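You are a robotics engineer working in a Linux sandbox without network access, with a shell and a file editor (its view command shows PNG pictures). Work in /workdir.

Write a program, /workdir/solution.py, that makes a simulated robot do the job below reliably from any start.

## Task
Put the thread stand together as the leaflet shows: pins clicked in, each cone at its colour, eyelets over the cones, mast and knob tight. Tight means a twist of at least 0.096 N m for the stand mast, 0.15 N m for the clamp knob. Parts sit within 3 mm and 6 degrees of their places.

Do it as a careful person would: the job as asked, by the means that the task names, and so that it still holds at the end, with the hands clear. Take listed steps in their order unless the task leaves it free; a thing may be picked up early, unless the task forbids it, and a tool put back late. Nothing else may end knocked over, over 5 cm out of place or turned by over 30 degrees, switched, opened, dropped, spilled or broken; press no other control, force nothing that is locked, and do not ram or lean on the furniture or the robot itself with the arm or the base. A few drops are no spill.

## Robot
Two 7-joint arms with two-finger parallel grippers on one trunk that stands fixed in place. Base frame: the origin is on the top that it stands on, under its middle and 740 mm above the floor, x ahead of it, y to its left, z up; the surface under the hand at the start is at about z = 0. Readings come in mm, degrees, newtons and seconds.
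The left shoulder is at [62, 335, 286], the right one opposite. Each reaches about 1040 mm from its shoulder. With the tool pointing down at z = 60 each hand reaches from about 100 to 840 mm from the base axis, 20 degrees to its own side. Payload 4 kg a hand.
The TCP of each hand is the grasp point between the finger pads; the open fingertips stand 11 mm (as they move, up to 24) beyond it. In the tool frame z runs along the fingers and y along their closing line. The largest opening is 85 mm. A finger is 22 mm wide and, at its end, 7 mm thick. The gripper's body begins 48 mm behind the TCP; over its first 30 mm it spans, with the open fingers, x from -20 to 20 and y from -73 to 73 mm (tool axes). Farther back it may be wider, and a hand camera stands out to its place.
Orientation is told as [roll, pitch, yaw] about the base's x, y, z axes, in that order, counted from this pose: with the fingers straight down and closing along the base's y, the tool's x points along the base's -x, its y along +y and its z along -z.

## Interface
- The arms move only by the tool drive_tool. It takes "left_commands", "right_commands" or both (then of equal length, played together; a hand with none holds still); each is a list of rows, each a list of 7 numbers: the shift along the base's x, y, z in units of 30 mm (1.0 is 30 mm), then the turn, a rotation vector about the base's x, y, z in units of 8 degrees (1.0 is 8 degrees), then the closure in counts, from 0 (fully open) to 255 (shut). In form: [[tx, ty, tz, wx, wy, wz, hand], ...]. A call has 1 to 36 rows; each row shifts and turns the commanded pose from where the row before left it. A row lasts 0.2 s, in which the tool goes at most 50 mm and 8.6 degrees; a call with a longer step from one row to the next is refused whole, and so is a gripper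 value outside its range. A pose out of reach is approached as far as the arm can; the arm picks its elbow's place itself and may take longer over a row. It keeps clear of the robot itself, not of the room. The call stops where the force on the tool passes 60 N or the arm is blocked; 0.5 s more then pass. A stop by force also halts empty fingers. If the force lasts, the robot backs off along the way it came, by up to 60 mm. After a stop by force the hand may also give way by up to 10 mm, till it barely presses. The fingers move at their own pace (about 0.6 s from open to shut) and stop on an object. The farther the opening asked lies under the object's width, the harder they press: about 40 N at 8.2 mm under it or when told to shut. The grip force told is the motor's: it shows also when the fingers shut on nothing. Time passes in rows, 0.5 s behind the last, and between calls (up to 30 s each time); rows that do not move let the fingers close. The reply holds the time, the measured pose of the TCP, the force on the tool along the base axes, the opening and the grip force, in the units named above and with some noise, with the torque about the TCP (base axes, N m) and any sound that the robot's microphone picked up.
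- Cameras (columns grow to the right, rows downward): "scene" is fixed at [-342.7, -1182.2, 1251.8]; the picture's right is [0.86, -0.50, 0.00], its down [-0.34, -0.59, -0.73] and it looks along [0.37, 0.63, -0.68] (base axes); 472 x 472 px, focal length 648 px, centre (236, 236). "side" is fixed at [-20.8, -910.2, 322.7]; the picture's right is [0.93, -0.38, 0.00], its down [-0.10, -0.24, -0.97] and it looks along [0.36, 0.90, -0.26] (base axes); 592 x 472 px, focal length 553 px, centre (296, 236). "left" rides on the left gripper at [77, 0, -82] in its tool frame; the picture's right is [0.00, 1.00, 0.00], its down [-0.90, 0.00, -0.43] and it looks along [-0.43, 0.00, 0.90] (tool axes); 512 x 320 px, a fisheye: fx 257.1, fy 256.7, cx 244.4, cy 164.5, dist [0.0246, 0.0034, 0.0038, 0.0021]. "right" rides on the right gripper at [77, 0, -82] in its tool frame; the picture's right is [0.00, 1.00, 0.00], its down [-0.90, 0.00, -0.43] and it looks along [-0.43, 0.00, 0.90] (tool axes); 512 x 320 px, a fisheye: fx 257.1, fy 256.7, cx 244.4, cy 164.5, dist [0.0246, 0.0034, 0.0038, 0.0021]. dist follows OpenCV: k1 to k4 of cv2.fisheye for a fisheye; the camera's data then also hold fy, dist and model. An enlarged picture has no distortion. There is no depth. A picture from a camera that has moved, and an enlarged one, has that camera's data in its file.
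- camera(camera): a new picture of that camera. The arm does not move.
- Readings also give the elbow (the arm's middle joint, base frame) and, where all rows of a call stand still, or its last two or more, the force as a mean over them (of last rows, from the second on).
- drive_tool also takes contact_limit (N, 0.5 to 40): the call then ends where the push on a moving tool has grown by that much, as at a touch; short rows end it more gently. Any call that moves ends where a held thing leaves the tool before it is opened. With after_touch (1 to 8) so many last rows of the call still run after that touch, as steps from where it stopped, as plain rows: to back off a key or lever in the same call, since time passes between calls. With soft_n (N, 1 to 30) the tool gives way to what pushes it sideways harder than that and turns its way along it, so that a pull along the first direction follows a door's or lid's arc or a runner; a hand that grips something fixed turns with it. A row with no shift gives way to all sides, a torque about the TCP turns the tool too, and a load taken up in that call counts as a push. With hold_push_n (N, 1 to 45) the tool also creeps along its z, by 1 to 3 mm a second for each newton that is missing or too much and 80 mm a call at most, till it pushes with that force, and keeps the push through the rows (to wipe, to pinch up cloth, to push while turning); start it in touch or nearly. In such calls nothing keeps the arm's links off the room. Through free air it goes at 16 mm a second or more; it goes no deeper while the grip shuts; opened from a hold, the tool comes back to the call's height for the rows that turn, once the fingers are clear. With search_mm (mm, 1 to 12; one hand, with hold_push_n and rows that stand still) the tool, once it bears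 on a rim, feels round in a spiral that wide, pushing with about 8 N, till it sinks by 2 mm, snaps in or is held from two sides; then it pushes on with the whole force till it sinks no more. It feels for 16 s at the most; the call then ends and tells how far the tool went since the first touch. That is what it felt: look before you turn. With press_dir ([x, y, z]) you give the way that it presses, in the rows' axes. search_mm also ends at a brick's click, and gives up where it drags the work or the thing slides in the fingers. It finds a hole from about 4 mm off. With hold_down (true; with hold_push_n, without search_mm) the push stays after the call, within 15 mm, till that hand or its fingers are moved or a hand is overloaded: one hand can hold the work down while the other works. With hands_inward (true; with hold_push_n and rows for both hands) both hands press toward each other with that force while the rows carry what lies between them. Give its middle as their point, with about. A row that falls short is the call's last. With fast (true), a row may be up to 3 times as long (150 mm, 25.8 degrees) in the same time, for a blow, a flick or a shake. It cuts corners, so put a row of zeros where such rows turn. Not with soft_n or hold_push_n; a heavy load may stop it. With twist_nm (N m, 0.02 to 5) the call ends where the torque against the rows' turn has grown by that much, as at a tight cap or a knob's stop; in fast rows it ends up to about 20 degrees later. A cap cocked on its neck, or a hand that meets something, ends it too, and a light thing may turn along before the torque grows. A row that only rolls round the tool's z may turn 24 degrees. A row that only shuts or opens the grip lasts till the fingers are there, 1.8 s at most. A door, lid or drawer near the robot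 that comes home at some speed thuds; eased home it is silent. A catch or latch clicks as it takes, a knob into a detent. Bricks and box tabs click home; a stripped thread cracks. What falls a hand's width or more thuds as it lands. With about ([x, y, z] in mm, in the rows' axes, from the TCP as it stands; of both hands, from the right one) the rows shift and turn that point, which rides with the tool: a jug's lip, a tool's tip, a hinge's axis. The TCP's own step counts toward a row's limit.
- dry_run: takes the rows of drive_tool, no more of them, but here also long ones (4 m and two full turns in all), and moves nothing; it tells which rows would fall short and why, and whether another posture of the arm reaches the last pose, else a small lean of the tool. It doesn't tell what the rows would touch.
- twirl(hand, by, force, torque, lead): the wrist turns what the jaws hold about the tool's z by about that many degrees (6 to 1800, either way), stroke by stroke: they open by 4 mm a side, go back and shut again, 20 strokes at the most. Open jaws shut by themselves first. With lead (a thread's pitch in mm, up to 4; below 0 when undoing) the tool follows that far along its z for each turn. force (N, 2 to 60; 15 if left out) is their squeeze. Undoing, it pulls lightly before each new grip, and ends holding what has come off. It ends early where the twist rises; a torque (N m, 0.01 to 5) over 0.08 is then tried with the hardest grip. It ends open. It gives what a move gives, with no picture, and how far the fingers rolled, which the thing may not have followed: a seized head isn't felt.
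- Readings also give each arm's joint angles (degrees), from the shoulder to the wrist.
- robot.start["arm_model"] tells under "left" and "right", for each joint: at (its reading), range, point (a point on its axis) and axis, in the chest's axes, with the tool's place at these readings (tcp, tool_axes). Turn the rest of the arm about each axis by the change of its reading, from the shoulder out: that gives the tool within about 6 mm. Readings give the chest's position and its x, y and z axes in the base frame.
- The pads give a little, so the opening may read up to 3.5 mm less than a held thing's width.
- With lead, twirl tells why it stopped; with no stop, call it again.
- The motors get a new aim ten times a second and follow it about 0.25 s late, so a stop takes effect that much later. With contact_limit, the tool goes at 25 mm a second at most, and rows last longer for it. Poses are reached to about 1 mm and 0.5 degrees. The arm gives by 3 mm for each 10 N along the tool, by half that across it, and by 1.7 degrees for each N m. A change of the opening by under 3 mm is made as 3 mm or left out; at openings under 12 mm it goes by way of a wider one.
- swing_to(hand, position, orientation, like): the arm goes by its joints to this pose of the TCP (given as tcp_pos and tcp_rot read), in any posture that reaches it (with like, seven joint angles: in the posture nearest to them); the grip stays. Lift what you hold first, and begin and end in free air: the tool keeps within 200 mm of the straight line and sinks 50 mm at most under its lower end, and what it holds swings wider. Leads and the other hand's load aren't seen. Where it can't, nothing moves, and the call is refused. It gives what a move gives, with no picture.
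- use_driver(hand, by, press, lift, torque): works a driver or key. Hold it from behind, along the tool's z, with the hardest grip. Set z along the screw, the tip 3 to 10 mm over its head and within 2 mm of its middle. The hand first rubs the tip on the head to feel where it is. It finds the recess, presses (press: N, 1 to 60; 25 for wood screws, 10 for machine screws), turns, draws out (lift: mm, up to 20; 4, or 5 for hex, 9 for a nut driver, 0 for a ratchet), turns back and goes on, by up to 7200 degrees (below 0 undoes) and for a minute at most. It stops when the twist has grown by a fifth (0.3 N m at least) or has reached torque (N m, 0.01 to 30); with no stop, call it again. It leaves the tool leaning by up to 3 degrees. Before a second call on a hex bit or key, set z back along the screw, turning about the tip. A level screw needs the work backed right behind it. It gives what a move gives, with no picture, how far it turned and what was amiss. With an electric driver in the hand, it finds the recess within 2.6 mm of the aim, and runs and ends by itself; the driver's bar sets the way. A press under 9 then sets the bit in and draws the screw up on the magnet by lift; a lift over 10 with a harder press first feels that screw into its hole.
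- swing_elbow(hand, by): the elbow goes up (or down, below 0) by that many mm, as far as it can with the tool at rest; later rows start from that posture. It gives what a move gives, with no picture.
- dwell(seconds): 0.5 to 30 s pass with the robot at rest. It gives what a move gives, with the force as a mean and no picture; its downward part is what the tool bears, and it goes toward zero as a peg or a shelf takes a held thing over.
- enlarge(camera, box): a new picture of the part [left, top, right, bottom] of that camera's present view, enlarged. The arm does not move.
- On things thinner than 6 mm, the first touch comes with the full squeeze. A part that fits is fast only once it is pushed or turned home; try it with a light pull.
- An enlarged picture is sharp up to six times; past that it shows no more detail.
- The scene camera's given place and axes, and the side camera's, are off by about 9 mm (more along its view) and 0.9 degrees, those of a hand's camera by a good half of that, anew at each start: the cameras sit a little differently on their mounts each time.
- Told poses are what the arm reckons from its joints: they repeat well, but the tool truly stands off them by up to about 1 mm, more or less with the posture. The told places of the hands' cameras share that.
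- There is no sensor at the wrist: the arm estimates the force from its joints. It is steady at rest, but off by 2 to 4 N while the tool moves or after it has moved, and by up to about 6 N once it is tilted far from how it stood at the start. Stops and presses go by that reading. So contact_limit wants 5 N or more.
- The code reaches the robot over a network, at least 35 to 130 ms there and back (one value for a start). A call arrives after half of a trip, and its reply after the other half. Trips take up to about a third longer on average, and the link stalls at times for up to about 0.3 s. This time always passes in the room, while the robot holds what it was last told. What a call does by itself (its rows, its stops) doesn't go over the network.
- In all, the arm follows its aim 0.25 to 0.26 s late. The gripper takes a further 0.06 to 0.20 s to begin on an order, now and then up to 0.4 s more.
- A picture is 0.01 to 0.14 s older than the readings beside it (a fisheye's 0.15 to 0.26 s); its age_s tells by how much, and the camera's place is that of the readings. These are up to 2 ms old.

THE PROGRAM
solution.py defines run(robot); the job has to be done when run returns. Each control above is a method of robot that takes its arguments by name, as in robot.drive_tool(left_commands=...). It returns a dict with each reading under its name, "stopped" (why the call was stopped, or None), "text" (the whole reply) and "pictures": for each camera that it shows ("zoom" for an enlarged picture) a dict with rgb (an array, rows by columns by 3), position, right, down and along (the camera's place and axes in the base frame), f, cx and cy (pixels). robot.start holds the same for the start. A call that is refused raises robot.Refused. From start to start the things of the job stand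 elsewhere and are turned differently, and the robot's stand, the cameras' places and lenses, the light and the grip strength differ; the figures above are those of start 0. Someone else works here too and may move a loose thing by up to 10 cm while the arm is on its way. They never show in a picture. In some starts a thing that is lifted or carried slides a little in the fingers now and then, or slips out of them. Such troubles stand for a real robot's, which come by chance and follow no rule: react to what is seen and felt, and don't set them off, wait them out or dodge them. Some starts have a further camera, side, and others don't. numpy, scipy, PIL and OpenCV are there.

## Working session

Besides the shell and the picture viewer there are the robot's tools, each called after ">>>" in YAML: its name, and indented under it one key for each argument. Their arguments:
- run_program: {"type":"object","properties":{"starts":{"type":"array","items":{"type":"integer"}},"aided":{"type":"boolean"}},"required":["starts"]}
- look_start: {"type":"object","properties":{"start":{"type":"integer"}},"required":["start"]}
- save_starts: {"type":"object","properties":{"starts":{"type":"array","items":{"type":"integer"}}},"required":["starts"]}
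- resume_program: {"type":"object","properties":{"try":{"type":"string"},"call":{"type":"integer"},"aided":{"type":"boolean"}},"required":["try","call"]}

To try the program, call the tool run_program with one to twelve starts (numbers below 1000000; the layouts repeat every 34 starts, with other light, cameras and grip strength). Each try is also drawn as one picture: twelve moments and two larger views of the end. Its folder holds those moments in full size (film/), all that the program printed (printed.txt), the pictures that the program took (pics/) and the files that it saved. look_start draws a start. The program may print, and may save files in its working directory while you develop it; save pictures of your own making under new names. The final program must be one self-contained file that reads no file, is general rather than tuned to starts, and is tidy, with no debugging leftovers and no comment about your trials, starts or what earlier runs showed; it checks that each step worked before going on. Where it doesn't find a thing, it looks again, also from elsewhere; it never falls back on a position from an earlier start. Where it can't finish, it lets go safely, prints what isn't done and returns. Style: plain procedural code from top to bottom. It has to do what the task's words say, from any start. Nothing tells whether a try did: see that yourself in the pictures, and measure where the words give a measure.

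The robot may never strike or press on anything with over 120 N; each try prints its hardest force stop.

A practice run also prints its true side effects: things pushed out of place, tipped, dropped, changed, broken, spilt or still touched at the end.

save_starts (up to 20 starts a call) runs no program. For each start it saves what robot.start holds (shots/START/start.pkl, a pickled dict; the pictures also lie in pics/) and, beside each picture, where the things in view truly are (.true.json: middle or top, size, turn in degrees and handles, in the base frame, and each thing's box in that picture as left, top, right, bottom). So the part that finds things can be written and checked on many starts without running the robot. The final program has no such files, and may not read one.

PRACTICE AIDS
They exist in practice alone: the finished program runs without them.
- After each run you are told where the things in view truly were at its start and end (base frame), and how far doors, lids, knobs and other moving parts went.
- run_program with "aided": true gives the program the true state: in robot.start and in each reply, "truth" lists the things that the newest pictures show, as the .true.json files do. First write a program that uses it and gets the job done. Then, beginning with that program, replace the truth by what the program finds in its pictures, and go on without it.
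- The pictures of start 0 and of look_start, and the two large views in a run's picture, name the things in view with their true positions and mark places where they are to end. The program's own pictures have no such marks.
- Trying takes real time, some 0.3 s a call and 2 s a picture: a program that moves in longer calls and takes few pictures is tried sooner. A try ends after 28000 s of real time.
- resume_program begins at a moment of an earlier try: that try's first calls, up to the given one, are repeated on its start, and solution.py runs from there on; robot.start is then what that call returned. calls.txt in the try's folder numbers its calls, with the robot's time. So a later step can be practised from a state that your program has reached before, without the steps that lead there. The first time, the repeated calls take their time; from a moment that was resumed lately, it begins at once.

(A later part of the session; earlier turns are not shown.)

```bash
cd /workdir && cat src/80_steps.py src/60_search.py
```

```text
def fetch(job, kind, seat):
    """Take the handiest free part of a kind and start it into its seat. Gives the hand, the part and the pose to let go."""
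    if job["base"]["on"] is None:
        find_again(job, job["base"])
    parts = [thing for thing in job["things"] if thing["kind"] == kind and thing["on"] != "stand"]
    thing = next((thing for thing in parts if thing["on"] in HANDS), None)
    if thing is None:
        for lost in parts:
            if lost["on"] is None and (lost["pose"] is not None and kind != "pin" or all(part["on"] is None for part in parts)):
                find_again(job, lost)
        plans = [(*plan(job, thing, seat), thing) for thing in parts if thing["on"]]
        cost, hand, picking, placing, thing = min(plans, key=lambda entry: entry[0])
        if hand is None:
            raise Mishap(f"no hand can take the {kind} to its seat")
        ease_arm(job, hand)
        make_room(job, hand, picking + placing)
        pick(job, hand, thing, picking)
    hand = thing["on"]
    over, release = bring_over(job, hand, thing, seat)
    job["heard"] = ""
    thread_on(job, hand, thing, over, {"knob": 5.0, "mast": 7.0}.get(kind, 8.0))
    return hand, thing, release


def click_pin(job, seat):
    hand, pin, _ = fetch(job, "pin", seat)
    for _ in range(24):
        if "snap" in job["heard"] or job["now"][hand + "_force"][2] > 50.0:
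            break
        nudge(job, hand, -3.0 * UP, step=1.0, contact_limit=30.0)
    nudge(job, hand, -1.5 * UP, step=1.0, contact_limit=30.0)
    let_go(job, hand, pin, seat)
    if "snap" not in job["heard"]:
        raise Mishap("the pin does not click in")


def stack_part(job, kind, seat):
    hand, thing, release = fetch(job, kind, seat)
    lead(job, hand, [release], step=5.0, still=1, contact_limit=6.0)
    let_go(job, hand, thing, seat)


def screw_tight(job, hand, lead_mm, torque):
    """Turn what the hand holds till it is tight. The fingers end open."""
    for _ in range(6):
        reply = call(job, "twirl", hand=hand, by=900, force=20, torque=torque, lead=lead_mm)
        job["aim"][hand], job["closure"][hand] = None, closure_for(reply[hand + "_opening"])
        if reply["stopped"]:
            return "torque" in reply["stopped"]
    return False


def screw_mast(job, seat):
    hand, mast, _ = fetch(job, "mast", seat)
    nudge(job, hand, -6.0 * UP, step=1.0, contact_limit=6.0)
    mast.update(on="stand", pose=upright(*seat))
    tight = screw_tight(job, hand, 1.25, 0.15)
    let_go(job, hand, mast, seat)
    if not tight:
        raise Mishap("the mast does not get tight")


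def lay_bar(job, seat):
    hand, bar, release = fetch(job, "bar", seat)
    nudge(job, hand, (release[0][2] - 1.0 - tool_pose(job, hand)[0][2]) * UP, step=2.0, contact_limit=6.0)
    let_go(job, hand, bar, seat)


def fork_options(base, end):
    """Poses for straddling one end of the guide bar, so that the knob cannot drag it round: at the bar and drawn back."""
    options = []
    for pitch in (-50.0, -45.0, -55.0, -40.0, -60.0):
        axes = base[1] @ tool_axes(90.0 + 90.0 * end, pitch)
        corner = out_of(base, np.array([80.0 * end, 13.25 + end * (FORK / 2.0 - 5.3), 213.0]))
        pose = (corner - axes @ [11.0, 0.0, fingertip(FORK)], axes)
        options.append([pose, shifted(pose, 45.0 * UP - 20.0 * axes[:, 2])])
    return options


def fork_bar(job, hand):
    """With this hand, keep the guide bar from turning with the knob. Gives the pose to draw back to."""
    stand = seated(job, np.array([0.0, 56.0]))
    choices = [(*easiest(job, hand, fork_options(job["base"]["pose"], end), FORK, obstacles(job, stand, other(hand))), end) for end in (-1, 1)]
    poses, _, end = min(choices, key=lambda entry: entry[1])
    if poses is None:
        raise Mishap("the guide bar cannot be held")
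    job["closure"][hand], was = closure_for(FORK + 16.0), job["base"]["pose"]
    travel(job, hand, poses[1])
    look_at(job, hand, job["base"], 4.0, 0.3)
    poses = [joined(job["base"]["pose"], relative(was, pose)) for pose in poses]
    lead(job, hand, poses[::-1], step=5.0, still=1, contact_limit=8.0)
    set_opening(job, hand, FORK)
    return poses[1]


def clamp_bar(job, seat):
    hand, knob, _ = fetch(job, "knob", seat)
    nudge(job, hand, -5.0 * UP, step=1.0, contact_limit=6.0)
    back = fork_bar(job, other(hand))
    knob.update(on="stand", pose=upright(*seat))
    tight = screw_tight(job, hand, 1.0, 0.22)
    set_opening(job, other(hand), FORK + 16.0)
    lead(job, other(hand), [back], step=10.0)
    let_go(job, hand, knob, seat)
    if not tight:
        raise Mishap("the knob does not get tight")


def steps():
    """The leaflet's steps in their order: what each is called, what does it and with which arguments."""
    return ([(f"the pin at the {colour} mark", click_pin, [np.array([x, 0, 5.0])]) for colour, x in zip(COLOURS, SEATS)]
            + [(f"the {kind} at the {colour} mark", stack_part, [kind, np.array([x, 0, z])])
               for kind, z in (("pad", 20.0), ("insert", 29.0)) for colour, x in zip(COLOURS, SEATS)]
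            + [(f"the {colour} cone", stack_part, [colour + " cone", np.array([x, 0, 29.0])]) for colour, x in zip(COLOURS, SEATS)]
            + [(f"the {name}", action, [np.array([0, 56.0, z])])
               for name, action, z in (("mast", screw_mast, 20.0), ("guide bar", lay_bar, 220.0), ("knob", clamp_bar, 230.0))])


def new_job(robot):
    start = robot.start
    kinds = ["base", "leaflet", "rack", "bar", *(colour + " cone" for colour in COLOURS), *["pad"] * 4, *["insert"] * 4, "knob", *["pin"] * 4, "mast"]
    things = [{"kind": kind, "on": None, "pose": None} for kind in kinds]
    job = {"robot": robot, "now": start, "things": things, "base": things[0], "walls": [], "heard": "",
           "aim": {hand: None for hand in HANDS}, "closure": {hand: 0.0 for hand in HANDS},
           "mount": {hand: np.zeros(6) for hand in HANDS}, "shoulder": {}, "lens": {}}
    for hand in HANDS:
        points = start["arm_model"][hand]["point"]
        job["shoulder"][hand] = np.array([*points[0][:2], points[1][2]]) + start["chest position"]
        job["lens"][hand] = take_picture(job, hand)
    return job


def attempt(job, name, action, arguments):
    count = len(seated(job))
    for _ in range(5):
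        try:
            if len(seated(job)) == count:
                action(job, *arguments)
            return True
        except Mishap as mishap:
            print(f"{name}: {mishap}")
    return False


def run(robot):
    job = new_job(robot)
    raise_hands(job)
    if not any(attempt(job, "the first look", survey, [variant]) for variant in range(3)):
        return
    for name, action, arguments in steps():
        if not attempt(job, name, action, arguments):
            print("not done:", name)
            break
    for hand in HANDS:
        travel(job, hand, from_polar(job, hand, 0.0, 290.0, 780.0))


FORK = 20.0


def screens_for(job, thing):
    """The turned parts near a thing that may hide some of it, and the wood round the foot of what stands in the rack."""
    place = pose_of(job, thing)[0]
    screens = [(SHAPES[near["kind"]], pose_of(job, near)) for near in job["things"]
               if near is not thing and near["on"] and "round" in SHAPES[near["kind"]]
               and np.linalg.norm((pose_of(job, near)[0] - place)[:2]) < 250.0]
    return screens + [({"profile": [(20, 0), (20, 32)]}, upright(*place[:2]))] * (thing["on"] == "rack")


def raise_hands(job):
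    """Lift both hands, untwist the wrists and bring each in front of its own column."""
    for hand in HANDS:
        place, axes = tool_pose(job, hand)
        drive(job, hand, [(np.r_[place[:2], max(place[2], 430.0)], axes)])
    for hand in HANDS:
        place, axes = aimed_pose(job, hand)
        roll = (job["now"][hand + "_joint angles"] * mirror(job, hand))[6]
        drive(job, hand, [(place, turn([0, 0, roll * k / 4]) @ axes) for k in (1, 2, 3)])
        drive(job, hand, arcs(job, hand, [polar(job, hand, aimed_pose(job, hand)), np.array([0.0, 300.0, 780.0, 0, 0, 0])]))


def overview(job, variant):
    """Pictures of the whole table from high above; each variant is taken from other places."""
    swing, twist = ((0.0, 0.0), (-14.0, 65.0), (-28.0, -65.0))[variant % 3]
    pictures = []
    for hand in HANDS:
        ease_arm(job, hand)
        outward = np.sign(job["shoulder"][hand][1])
        poses = [from_polar(job, hand, outward * (bearing + swing), radius, 735.0, twist, pitch if variant % 3 == 0 else 0.0)
                 for bearing, radius, pitch in ((0, 300, 0), (0, 435, 20), (-28, 462, 20), (-55, 352, 0))]
        if variant % 3:
            poses = [from_polar(job, hand, outward * 25.0, 290.0, 700.0, twist)] + poses
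        make_room(job, hand, poses)
        for pose in poses:
            if clearance(job, pose, 85.0, obstacles(job)) > 20.0:
                travel(job, hand, pose)
                pictures.append(take_picture(job, hand))
    return pictures


def take_stock(job, view, things, least=0.55):
    """Seek the things in a view of the table. Those that are found stand on the table from then on."""
    for thing in things:
        thing["on"] = None
    for thing in things:
        pose, sure = spot(job, view, thing["kind"], obstacles(job))
        if sure > least * SHAPES[thing["kind"]].get("plainness", 1.0):
            thing.update(pose=pose, on="table")


def table_walls(view):
    """The far edges of the table, beyond which there may be walls, as outward normals and distances."""
    wood = cv2.morphologyEx((layer(view, "wood", 0) > 0.7).astype(np.uint8), cv2.MORPH_OPEN, np.ones((7, 7), np.uint8))
    _, labels, sizes, _ = cv2.connectedComponentsWithStats(wood)
    top = view["grid"][labels == 1 + sizes[1:, cv2.CC_STAT_AREA].argmax()]
    slant = cv2.minAreaRect(top[:, :2].astype(np.float32))[2]
    walls = [(normal, (top @ normal).max()) for normal in (turn([0, 0, slant + 90 * k])[:, 0] for k in range(4))]
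    return [(normal, level + 10.0) for normal, level in walls if level > 300.0 and normal[0] > -0.5]


def calibrate(job, hand):
    """Look at the base from many sides, near and far, to learn how this hand's camera sits."""
    base, pictures = job["base"], []
    middle, along = out_of(base["pose"], np.array([0, 14, 20.0])), base["pose"][1][:, 0]
    bearing = heading(middle - job["shoulder"][hand])
    views = [(middle + offset * along, tool_axes(bearing + 180.0 + twist, pitch), distance) for offset, twist, distance, pitch in (
        (0, 0, 300, 0), (70, -80, 260, 0), (-70, -80, 160, 0), (0, 0, 150, 0), (0, 0, 200, -22), (70, 80, 160, 0), (-70, 80, 260, 0), (0, 0, 280, 15))]
    views = [(aim, (aim - distance * axes[:, 2], axes)) for aim, axes, distance in views]
    views = [(aim, pose) for aim, pose in views if posture(job, hand, pose)[2] > 0.0 and clearance(job, pose, 85.0, obstacles(job)) > 30.0]
    if len(views) < 3:
        raise Mishap(f"the {hand} hand cannot get a good look at the base")
    make_room(job, hand, [pose for _, pose in views])
    for aim, pose in views:
        travel(job, hand, pose)
        pictures.append(take_picture(job, hand, aim + np.outer([-60, 60], along), 70))
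    pose = base["pose"]
    for count in (1, 3, len(pictures)):
        pose, miss = fit_mount(job, hand, pictures[:count], pose)
    if miss > 1.5:
        raise Mishap(f"the {hand} camera's pictures of the base do not agree")
    base["pose"] = pose


def survey(job, variant):
    """Calibrate both cameras and find everything on the table."""
    pictures = overview(job, variant)
    fixtures = [thing for thing in job["things"] if thing["kind"] in ("base", "leaflet", "rack")]
    view = table_view(job, pictures, *TABLE_REACH)
    job["walls"] = table_walls(view)
    take_stock(job, view, fixtures, 0.1)
    if job["base"]["on"] is None:
        raise Mishap("the base is not to be seen")
    for hand in HANDS[::-1]:
        calibrate(job, hand)
    view = table_view(job, pictures, *TABLE_REACH)
    job["walls"] = table_walls(view)
    take_stock(job, view, [thing for thing in job["things"] if thing["kind"] not in ("pin", "mast")])
    if any(thing["on"] is None for thing in fixtures):
        raise Mishap("the base, the rack or the leaflet is not to be seen")
    racked = [thing for thing in job["things"] if thing["kind"] in ("pin", "mast")]
    for thing, x in zip(racked, (*RACK_PINS, RACK_MAST)):
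        thing.update(pose=joined(fixtures[2]["pose"], upright(x, 0, 6)), on="rack")


def look_round(job, hand, point):
    """Pictures of the table round a point, from three sides."""
    pictures, bearing = [], heading(point - job["shoulder"][hand])
    for twist, side in ((-70.0, 1), (0.0, 0), (70.0, -1)):
        aim = point * [1, 1, 0] + 50.0 * side * turn([0, 0, bearing])[:, 1]
        options = [[(aim - distance * axes[:, 2], axes)] for distance in (240.0, 320.0) for pitch in (0.0, -20.0, 20.0)
                   for axes in [turn([0, 0, bearing]) @ turn([0, -pitch, 0]) @ tool_axes(180.0 + twist)]]
        poses, _ = easiest(job, hand, options, 85.0, obstacles(job))
        if poses:
            make_room(job, hand, poses)
            travel(job, hand, poses[0])
            pictures.append(take_picture(job, hand))
    return pictures


def find_again(job, thing):
    """Seek a thing that is not where it was: round its last place first, then all over the table from new places."""
    if thing["kind"] in ("pin", "mast"):
        raise Mishap(f"the {thing['kind']} is lost")
    if thing["pose"] is not None:
        place = thing["pose"][0]
        hand = min(HANDS, key=lambda hand: np.linalg.norm(tool_pose(job, hand)[0] - place))
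        set_opening(job, hand, 85.0)
        pictures = look_round(job, hand, place)
        reach = 360.0 if thing["kind"] in ("base", "bar") else 220.0
        if pictures:
            take_stock(job, table_view(job, pictures, place - reach, place + reach), [thing])
    for variant in (1, 2, 0):
        if thing["on"] is None:
            for hand in HANDS:
                set_opening(job, hand, 85.0)
            lost = [lost for lost in job["things"] if lost["on"] is None and lost["kind"] not in ("pin", "mast")]
            take_stock(job, table_view(job, overview(job, variant), *TABLE_REACH), lost)
    if thing["on"] is None:
        raise Mishap(f"the {thing['kind']} is not to be found")


def look_at(job, hand, thing, width, least):
    """Fit a standing thing in an enlarged picture. It counts as lost if too little of it is there."""
    shape, pose = SHAPES[thing["kind"]], pose_of(job, thing)
    picture = take_picture(job, hand, out_of(pose, shape["solid"]), width + 4.0)
    pose, share = fit_on_table(job, [picture], shape, pose, width, screens_for(job, thing))
    if share < least:
        thing["on"] = None
        raise Mishap(f"the {thing['kind']} is not where it was")
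    thing["pose"] = pose
    return picture


def find_ring(job, hand, centre, radius, width):
    """The middle of a level ring-shaped edge near a point, or None."""
    picture = take_picture(job, hand, centre, radius + width + 8.0)
    pose, share = fit_on_table(job, [picture], {"edges": circle([0, 0, 0], radius, 40), "round": True}, upright(*centre), width)
    return pose[0] if share > 0.6 else None


TABLE_REACH = ((-200.0, -720.0), (940.0, 720.0))
```

```bash
cd /workdir && cat src/20_camera.py src/30_fit.py src/35_shapes.py
```

```text
def camera_of(picture, mount):
    """The picture's camera, corrected by how it truly sits on its mount."""
    axes = np.stack([picture["right"], picture["down"], picture["along"]], axis=1)
    return {"place": picture["position"] + axes @ mount[:3], "axes": axes @ turn(mount[3:]),
            "focus": np.array([picture["f"], picture.get("fy", picture["f"])]),
            "centre": np.array([picture["cx"], picture["cy"]]) - 0.5, "dist": picture.get("dist")}


def project(camera, points):
    seen = (points - camera["place"]) @ camera["axes"]
    if camera["dist"] is None:
        scale = 1.0 / np.maximum(seen[..., 2], 1e-6)
    else:
        aside = np.maximum(np.hypot(seen[..., 0], seen[..., 1]), 1e-9)
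        angle = np.minimum(np.arctan2(aside, seen[..., 2]), 1.6)
        scale = angle * np.polyval([*camera["dist"][::-1], 1.0], angle ** 2) / aside
    return seen[..., :2] * scale[..., None] * camera["focus"] + camera["centre"]


def hand_camera(job, hand, pose=None):
    """The hand's camera with the tool at a pose, or where it is now, without taking a picture."""
    pose = pose or tool_pose(job, hand)
    picture = job["lens"][hand]
    camera = camera_of(picture, job["mount"][hand])
    return dict(camera, place=out_of(pose, into(picture["tool"], camera["place"])),
                axes=pose[1] @ picture["tool"][1].T @ camera["axes"])


def take_picture(job, hand, points=None, margin=0.0):
    """A picture from the hand: its whole view, or enlarged to show the points with a margin in mm."""
    if points is None:
        picture = call(job, "camera", camera=hand)["pictures"][hand]
    else:
        camera = hand_camera(job, hand)
        points = np.atleast_2d(points)
        pixels = project(camera, points)
        reach = margin * camera["focus"][0] / np.linalg.norm(points - camera["place"], axis=1)[:, None]
        low = np.clip((pixels - reach).min(axis=0), [30, 0], [420, 280])
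        high = np.clip((pixels + reach).max(axis=0), low + 40, [460, 320])
        picture = call(job, "enlarge", camera=hand, box=[int(v) for v in (*low, *high)])["pictures"]["zoom"]
    return dict(picture, hand=hand, tool=tool_pose(job, hand), opening=job["now"][hand + "_opening"])


def circle(centre, radius, count=48, start=0.0, span=360.0):
    """Points and tangents of a level circle or arc."""
    angle = np.radians(start + span * (np.arange(count) + 0.5) / count)
    outward = np.stack([np.cos(angle), np.sin(angle), 0 * angle], axis=1)
    return np.hstack([np.asarray(centre, float) + radius * outward, np.cross(UP, outward)])


def line(start, end, spacing):
    start, end = np.array(start, float), np.array(end, float)
    count = max(1, round(np.linalg.norm(end - start) / spacing))
    points = start + (end - start) * (np.arange(count)[:, None] + 0.5) / count
    return np.hstack([points, np.tile(unit(end - start), (count, 1))])


def hidden_by_part(profile, points, eye, margin):
    """Which points (in the part's frame) lie behind a turned part as seen from the eye."""
    radii, heights = np.array(profile, float).T
    levels = np.linspace(heights[0] + 0.2, heights[-1] - 0.2, 50)
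    rays = eye - points
    share = (levels - points[:, 2:]) / np.where(np.abs(rays[:, 2:]) < 1e-6, 1e-6, rays[:, 2:])
    aside = np.linalg.norm(points[:, None, :2] + share[..., None] * rays[:, None, :2], axis=2)
    return ((share > 0) & (share < 1) & (aside < np.interp(levels, heights, radii) + margin)).any(axis=1)


def hidden_by_box(low, high, points, eye):
    rays = np.where(np.abs(eye - points) < 1e-6, 1e-6, eye - points)
    a, b = (np.array(low) - points) / rays, (np.array(high) - points) / rays
    return np.maximum(np.minimum(a, b).max(axis=1), 0.0) < np.minimum(np.maximum(a, b).min(axis=1), 1.0)


def fingertip(opening):
    """How far the fingertips stand beyond the TCP at an opening."""
    return math.sqrt(57.5 ** 2 - (opening / 2.0 - 5.5) ** 2) - 33.0


def gripper_boxes(opening):
    """The fingers, their links and the body as boxes in the tool's frame."""
    half, tip = min(opening, 85.0) / 2.0, fingertip(min(opening, 85.0))
    fingers = [([-11, half, tip - 40], [11, half + 13.5, tip]), ([-19, half + 2, -66], [19, half + 34, tip - 40]),
               ([-19, 20, -92], [19, 66 + half / 4.5, -62])]
    fingers = [box for low, high in fingers for box in ((low, high), ([low[0], -high[1], low[2]], [high[0], -low[1], high[2]]))]
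    return np.array(fingers + [([-20, -42, -100], [20, 42, -48])], float)


def hidden_by_fingers(picture, points, eye):
    points, eye = into(picture["tool"], points), into(picture["tool"], eye)
    return np.any([hidden_by_box(low - [1.5, 0.8, 1.5], high + [1.5, 0.8, 1.5], points, eye)
                   for low, high in gripper_boxes(picture["opening"])], axis=0)


def turned_outline(shape, eye):
    """Edges that a turned part shows to an eye, both in the part's frame: its silhouette and its rings."""
    profile = np.array([(0.0, shape["profile"][0][1]), *shape["profile"], (0.0, shape["profile"][-1][1])], float)
    steps = np.diff(profile, axis=0)
    normals = unit(np.stack([steps[:, 1], -steps[:, 0]], axis=1))
    limit = (normals[:, 0] * profile[:-1, 0] + normals[:, 1] * (profile[:-1, 1] - eye[2]))
    lean = normals[:, 0] * math.hypot(eye[0], eye[1])
    edges = [circle([0, 0, z], r) for r, z in shape["rings"]]
    for k in range(1, len(steps)):
        if tuple(profile[k]) not in shape["rings"]:
            rim = circle([0, 0, profile[k, 1]], profile[k, 0], 64)
            toward = np.cos(np.arctan2(rim[:, 1], rim[:, 0]) - math.atan2(eye[1], eye[0]))
            edges.append(rim[(lean[k - 1] * toward > limit[k - 1]) != (lean[k] * toward > limit[k])])
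        if abs(limit[k]) < abs(lean[k]):
            for side in (-1, 1):
                outward = turn([0, 0, heading(eye) + side * math.degrees(math.acos(limit[k] / lean[k]))])[:, 0]
                edges.append(line(*[r * outward + z * UP for r, z in profile[k:k + 2]], 2.0))
    edges = np.vstack(edges)
    return edges[~hidden_by_part(shape["profile"], edges[:, :3], eye, -0.25)]


def visible_edges(picture, camera, shape, pose, screens):
    """The shape's edges (in its own frame) that show in the picture; screens are other turned parts."""
    edges = shape["edges"] if "edges" in shape else turned_outline(shape, into(pose, camera["place"]))
    for kind, foot in shape.get("bears", ()):
        edges = np.vstack([edges, turned_outline(SHAPES[kind], into(pose, camera["place"]) - foot)[::2] + [*foot, 0, 0, 0]])
    points = out_of(pose, edges[:, :3])
    pixels = project(camera, points)
    keep = (pixels > 6).all(axis=1) & (pixels < np.array(picture["rgb"].shape[1::-1]) - 7).all(axis=1)
    keep &= ~hidden_by_fingers(picture, points, camera["place"])
    for other, where in screens:
        keep &= ~hidden_by_part(other["profile"], into(where, points), into(where, camera["place"]), 1.5)
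    return edges[keep]


def edge_pixels(camera, edges, pose):
    pixels = project(camera, out_of(pose, edges[:, :3]))
    along = unit(project(camera, out_of(pose, edges[:, :3] + 0.1 * edges[:, 3:])) - pixels + 1e-9)
    return pixels, along[:, ::-1] * [1, -1]


def sample(image, pixels):
    flat = pixels.reshape(-1, pixels.shape[-2], 2).astype(np.float32)
    values = [cv2.remap(image, flat[k:k + 30000], None, cv2.INTER_LINEAR, borderMode=cv2.BORDER_REPLICATE)
              for k in range(0, len(flat), 30000)]
    return np.concatenate(values).reshape(pixels.shape[:-1] + image.shape[2:])


def slopes(picture, blur):
    """Slopes of brightness and two colour differences along the picture's axes, relative to the brightness."""
    blur, known = round(2.0 * blur) / 2.0, picture.setdefault("slopes", {})
    if blur not in known:
        rgb = cv2.GaussianBlur(picture["rgb"].astype(np.float32), (0, 0), blur)
        mixed = rgb @ np.float32([[0.33, -1.0, -0.5], [0.34, 0.0, 1.0], [0.33, 1.0, -0.5]])
        level = cv2.blur(cv2.blur(mixed[..., 0], (61, 61)), (61, 61))[..., None] + 15.0
        known[blur] = [cv2.Sobel(mixed, cv2.CV_32F, dx, 1 - dx) * (blur / 3.2) / level for dx in (1, 0)]
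    return known[blur]


def contrast(slope, pixels, normals):
    """Size of the step across the normals at the pixels."""
    return np.linalg.norm(sample(slope[0], pixels) * normals[..., :1] + sample(slope[1], pixels) * normals[..., 1:], axis=-1)


def nearest_edges(slope, pixels, normals, reach):
    """Offset along each normal to the best edge within reach, and that edge's contrast."""
    offsets = np.linspace(-reach, reach, int(4 * reach) + 1)
    across = pixels[:, None] + offsets[:, None] * normals[:, None]
    strength = np.mean([contrast(slope, across + k * normals[:, None, ::-1] * [1, -1], normals[:, None])
                        for k in (-1.5, 0.0, 1.5)], axis=0)
    peak = (strength[:, 1:-1] >= strength[:, :-2]) & (strength[:, 1:-1] >= strength[:, 2:])
    best = 1 + (np.sqrt(strength[:, 1:-1]) * peak * np.exp(-(offsets[1:-1] / reach) ** 2)).argmax(axis=1)
    before, at, after = (strength[np.arange(len(best)), best + k] for k in (-1, 0, 1))
    fine = np.clip(0.5 * (before - after) / np.minimum(before - 2 * at + after, -1e-9), -0.5, 0.5)
    return offsets[best] + fine * (offsets[1] - offsets[0]), at * peak.any(axis=1)


def nudged(pose, change):
    """The pose shifted by change[:3] and turned about its origin by change[3:]."""
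    return pose[0] + change[:3], turn(change[3:]) @ pose[1]


def search_pose(job, pictures, shape, pose, freedoms, grids, screens=()):
    """The pose on a grid of changes along the freedoms at which the shape's edges show best."""
    changes = np.stack(np.meshgrid(*grids), axis=-1).reshape(-1, len(grids)) @ freedoms
    turns = Rotation.from_rotvec(changes[:, 3:], degrees=True).as_matrix()
    score = np.zeros(len(changes))
    for picture in pictures:
        camera = camera_of(picture, job["mount"][picture["hand"]])
        edges = visible_edges(picture, camera, shape, pose, screens)
        edges = edges[::1 + len(edges) // 250]
        if len(edges) < 8:
            continue
        scale = camera["focus"][0] / np.linalg.norm(pose[0] - camera["place"])
        slope = slopes(picture, max(1.0, 0.4 * scale * (grids[0][1] - grids[0][0])))
        points = (edges[:, :3] @ pose[1].T) @ turns.transpose(0, 2, 1) + (pose[0] + changes[:, None, :3])
        strength = contrast(slope, project(camera, points), edge_pixels(camera, edges, pose)[1])
        score += np.tanh(strength / 0.15).sum(axis=1)
    return nudged(pose, changes[score.argmax()])


def refine_pose(job, pictures, shape, pose, freedoms, screens=(), reach=2.0):
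    """Fit the shape's edges to the pictures. Gives the pose and the share of the edges that were met."""
    views = [(p, camera_of(p, job["mount"][p["hand"]]), slopes(p, 1.0)) for p in pictures]
    share = 0.0
    for narrowing in (1.0, 0.7, 0.5, 0.35, 0.25, 0.25):
        rows, misses, weights, met = [], [], [], []
        for picture, camera, slope in views:
            edges = visible_edges(picture, camera, shape, pose, screens)
            if len(edges) < 8:
                continue
            pixels, normals = edge_pixels(camera, edges, pose)
            scale = camera["focus"][0] / np.linalg.norm(pose[0] - camera["place"])
            window = max(2.5, reach * narrowing * scale)
            offset, strength = nearest_edges(slope, pixels, normals, window)
            moved = [project(camera, out_of(nudged(pose, 0.1 * way), edges[:, :3])) - pixels for way in freedoms]
            rows.append(10.0 * (np.array(moved) * normals).sum(axis=2).T)
            misses.append(offset)
            weights.append(np.tanh(strength / 0.1) ** 2 / (1.0 + (offset / (0.4 * window)) ** 2))
            met.append((np.abs(offset) < max(1.2, 0.3 * scale)) & (strength > 0.04))
        if not rows:
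            return pose, 0.0
        rows, misses, weights = np.vstack(rows), np.concatenate(misses), np.concatenate(weights)
        weighted = rows.T * weights
        step = np.linalg.solve(weighted @ rows + 0.5 * np.eye(len(freedoms)), weighted @ misses)
        pose, share = nudged(pose, step @ freedoms), float(np.concatenate(met).mean())
    return pose, share


def base_edges():
    edges = [line([-152, y, 20], [152, y, 20], 5) for y in (-44, 72)]
    edges += [line([x, -31, 20], [x, 59, 20], 4) for x in (-165, 165)]
    edges += [circle([x, y, 20], 13, 6, start, 90)
              for x, y, start in ((152, 59, 0), (-152, 59, 90), (-152, -31, 180), (152, -31, 270))]
    for x in SEATS:
        edges += [circle([x, 0, 20], 4.5, 32), line([x - 15, -33, 20], [x + 15, -33, 20], 2)]
        edges += [line([x + side, -34, 20], [x + side, -43, 20], 1.5) for side in (-16, 16)]
    return np.vstack(edges)


def bar_edges():
    """The guide bar's top edges, about the hub's axis."""
    edges = [circle([0, 0, 9.7], 3.4, 32), circle([0, 0, 9.7], 13, 40, -55, 290)]
    for side in (-1, 1):
        edges += [line([7 * side, -36, 9.7], [7 * side, -13, 9.7], 2),
                  line([9 * side, -37.7, 9.7], [128 * side, -37.7, 9.7], 5),
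                  line([0, -47.8, 9.7], [28 * side, -47.8, 9.7], 4),
                  line([52 * side, -47.8, 9.7], [108 * side, -47.8, 9.7], 5)]
    for x in SEATS:
        edges += [circle([x, -56, 8], 8.5, 28, 120, 300), circle([x, -56, 8], 3.5, 20)]
    return np.vstack(edges)


def frame_edges(corners, spacing):
    return np.vstack([line(a, b, spacing) for a, b in zip(corners, corners[1:] + corners[:1])])


def box_points(low, high, spacing=8.0):
    steps = [np.linspace(a, b, 1 + math.ceil((b - a) / spacing)) for a, b in zip(low, high)]
    return np.stack(np.meshgrid(*steps), axis=-1).reshape(-1, 3)


def ring(radius, height, count=12):
    return circle([0, 0, height], radius, count)[:, :3]


def turned_part(profile, rings, patches=()):
    """A part made by turning a profile of (radius, height) pairs about its upright axis."""
    radii, heights = np.array(profile, float).T
    levels = np.linspace(heights[0], heights[-1], 2 + int(heights[-1] / 8))
    solid = [ring(r, z, 4 + int(0.7 * r)) for r, z in zip(np.interp(levels, heights, radii), levels)]
    solid += [ring(radii[-1] / 2, heights[-1], 6), ring(radii[0] / 3, 0, 6)]
    return {"round": True, "profile": profile, "rings": rings, "patches": patches, "solid": np.vstack(solid),
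            "blocks": np.array([[0, 0, 0, 0, 0, heights[-1], radii.max()]])}


def boxy_part(edges, boxes, patches):
    return {"edges": edges, "patches": patches, "solid": np.vstack([box_points(*box) for box in boxes]),
            "blocks": np.array([[*low, *high, 0.0] for low, high in boxes])}


def leaning(points):
    """Points on the leaflet's easel, given as if it stood upright."""
    return points + 0.6 * points[:, 2:] * [0, 1, 0]


def thread_cone(colour):
    return turned_part([(27, 0), (27.3, 8), (20.4, 92), (12.4, 98.5), (11.8, 108)], [(11.8, 108), (7.4, 108)],
                       [(colour, ring(14, 20)), (colour, ring(12, 50)), ("wood", ring(38, 0))])


SEATS = (-120.0, -40.0, 40.0, 120.0)
COLOURS = ("red", "green", "yellow", "blue")
RACK_PINS = (0.0, 45.0, 90.0, 135.0)
RACK_MAST = 195.0
SHAPES = {
    "base": boxy_part(base_edges(), [([-165, -44, 12], [165, 72, 20]), ([-4, 52, 20], [4, 60, 34])],
                      [("white", box_points([-150, -20, 20], [150, 60, 20], 40)),
                       ("wood", frame_edges([[-177, -56, 0], [177, -56, 0], [177, 84, 0], [-177, 84, 0]], 25)[:, :3]),
                       ("coloured", np.vstack([box_points([x - 8, -38, 20], [x + 8, -38, 20]) for x in SEATS]))]),
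    "leaflet": {"edges": frame_edges([[-219, 2, 3], [219, 2, 3], [219, 153, 255], [-219, 153, 255]], 8),
                "solid": np.vstack([leaning(box_points([-219, 0, 0], [219, 0, 255], 10)),
                                    box_points([-215, 20, 4], [215, 200, 4], 15), box_points([-130, 170, 0], [130, 170, 240], 20)]),
                "patches": [("grey", leaning(box_points([-205, 0, 15], [205, 0, 15], 30))),
                            ("grey", leaning(box_points([-205, 0, 80], [205, 0, 240], 85))),
                            ("wood", box_points([-205, -12, 0], [205, -12, 0], 30)),
                            ("wood", box_points([-232, 0, 0], [-232, 60, 0], 20)),
                            ("wood", box_points([232, 0, 0], [232, 60, 0], 20))]},
    "rack": boxy_part(np.vstack([frame_edges([[-25, -20, 30], [225, -20, 30], [225, 20, 30], [-25, 20, 30]], 4)]),
                      [([-25, -20, 0], [225, 20, 30]), ([-50, -12, 0], [250, 12, 5])],
                      [("rack", box_points([-15, -11, 30], [215, 11, 30], 22)),
                       ("wood", box_points([-15, -32, 0], [215, 32, 0], 64)),
                       ("dark", np.array([[RACK_MAST, 0, 184]])), ("grey", np.array([[-37, 0, 0], [237, 0, 0]]))]),
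    "bar": boxy_part(bar_edges(), [([-130, -65, 2], [130, -38, 10]), ([-13, -38, 2], [13, 13, 10])],
                     [("dark", box_points([-120, -43, 9], [120, -43, 9], 20)), ("dark", box_points([0, -30, 9], [0, 6, 9])),
                      ("wood", np.array([[x, y, 0] for x in (-90, -70, -22, 22, 70, 90) for y in (-58, -27)]))]),
    "pad": turned_part([(28.9, 0), (28.9, 8), (27.9, 9)], [(4.5, 9)],
                       [("dark", ring(12, 9)), ("dark", ring(23, 9)), ("wood", ring(37, 0))]),
    "knob": turned_part([(12.8, 0), (12.8, 16.5)], [], [("dark", ring(7, 9)), ("wood", ring(21, 0))]),
    "insert": turned_part([(17, 0), (17, 12), (12.5, 40), (9, 44)], [(4.5, 44)],
                          [("white", ring(9, 20)), ("white", ring(6, 30)), ("wood", ring(26, 0))]),
    "pin": turned_part([(3, 0), (4, 1), (4, 99), (3, 100)], [(3, 100)]),
    "stud": turned_part([(4, 0), (4, 13), (3, 14)], [(3, 14)]),
    "mast": turned_part([(8, 0), (8, 160), (8.35, 160.1), (8.35, 196), (8, 196.1), (8, 200), (3, 200.1), (3, 221), (2.1, 222)],
                        [(8.35, 160.1), (8.35, 196), (8, 200), (2.1, 222)]),
    **{colour + " cone": thread_cone(colour) for colour in COLOURS},
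}
SHAPES["rack"]["bears"] = [("pin", np.array([x, 0, 6.0])) for x in RACK_PINS] + [("mast", np.array([RACK_MAST, 0, 6.0]))]
for plain in ("leaflet", "rack", "bar", "base"):
    SHAPES[plain]["plainness"] = 0.7
ON_TABLE = np.eye(6)[[0, 1]]
TURNING_ON_TABLE = np.eye(6)[[0, 1, 5]]
```

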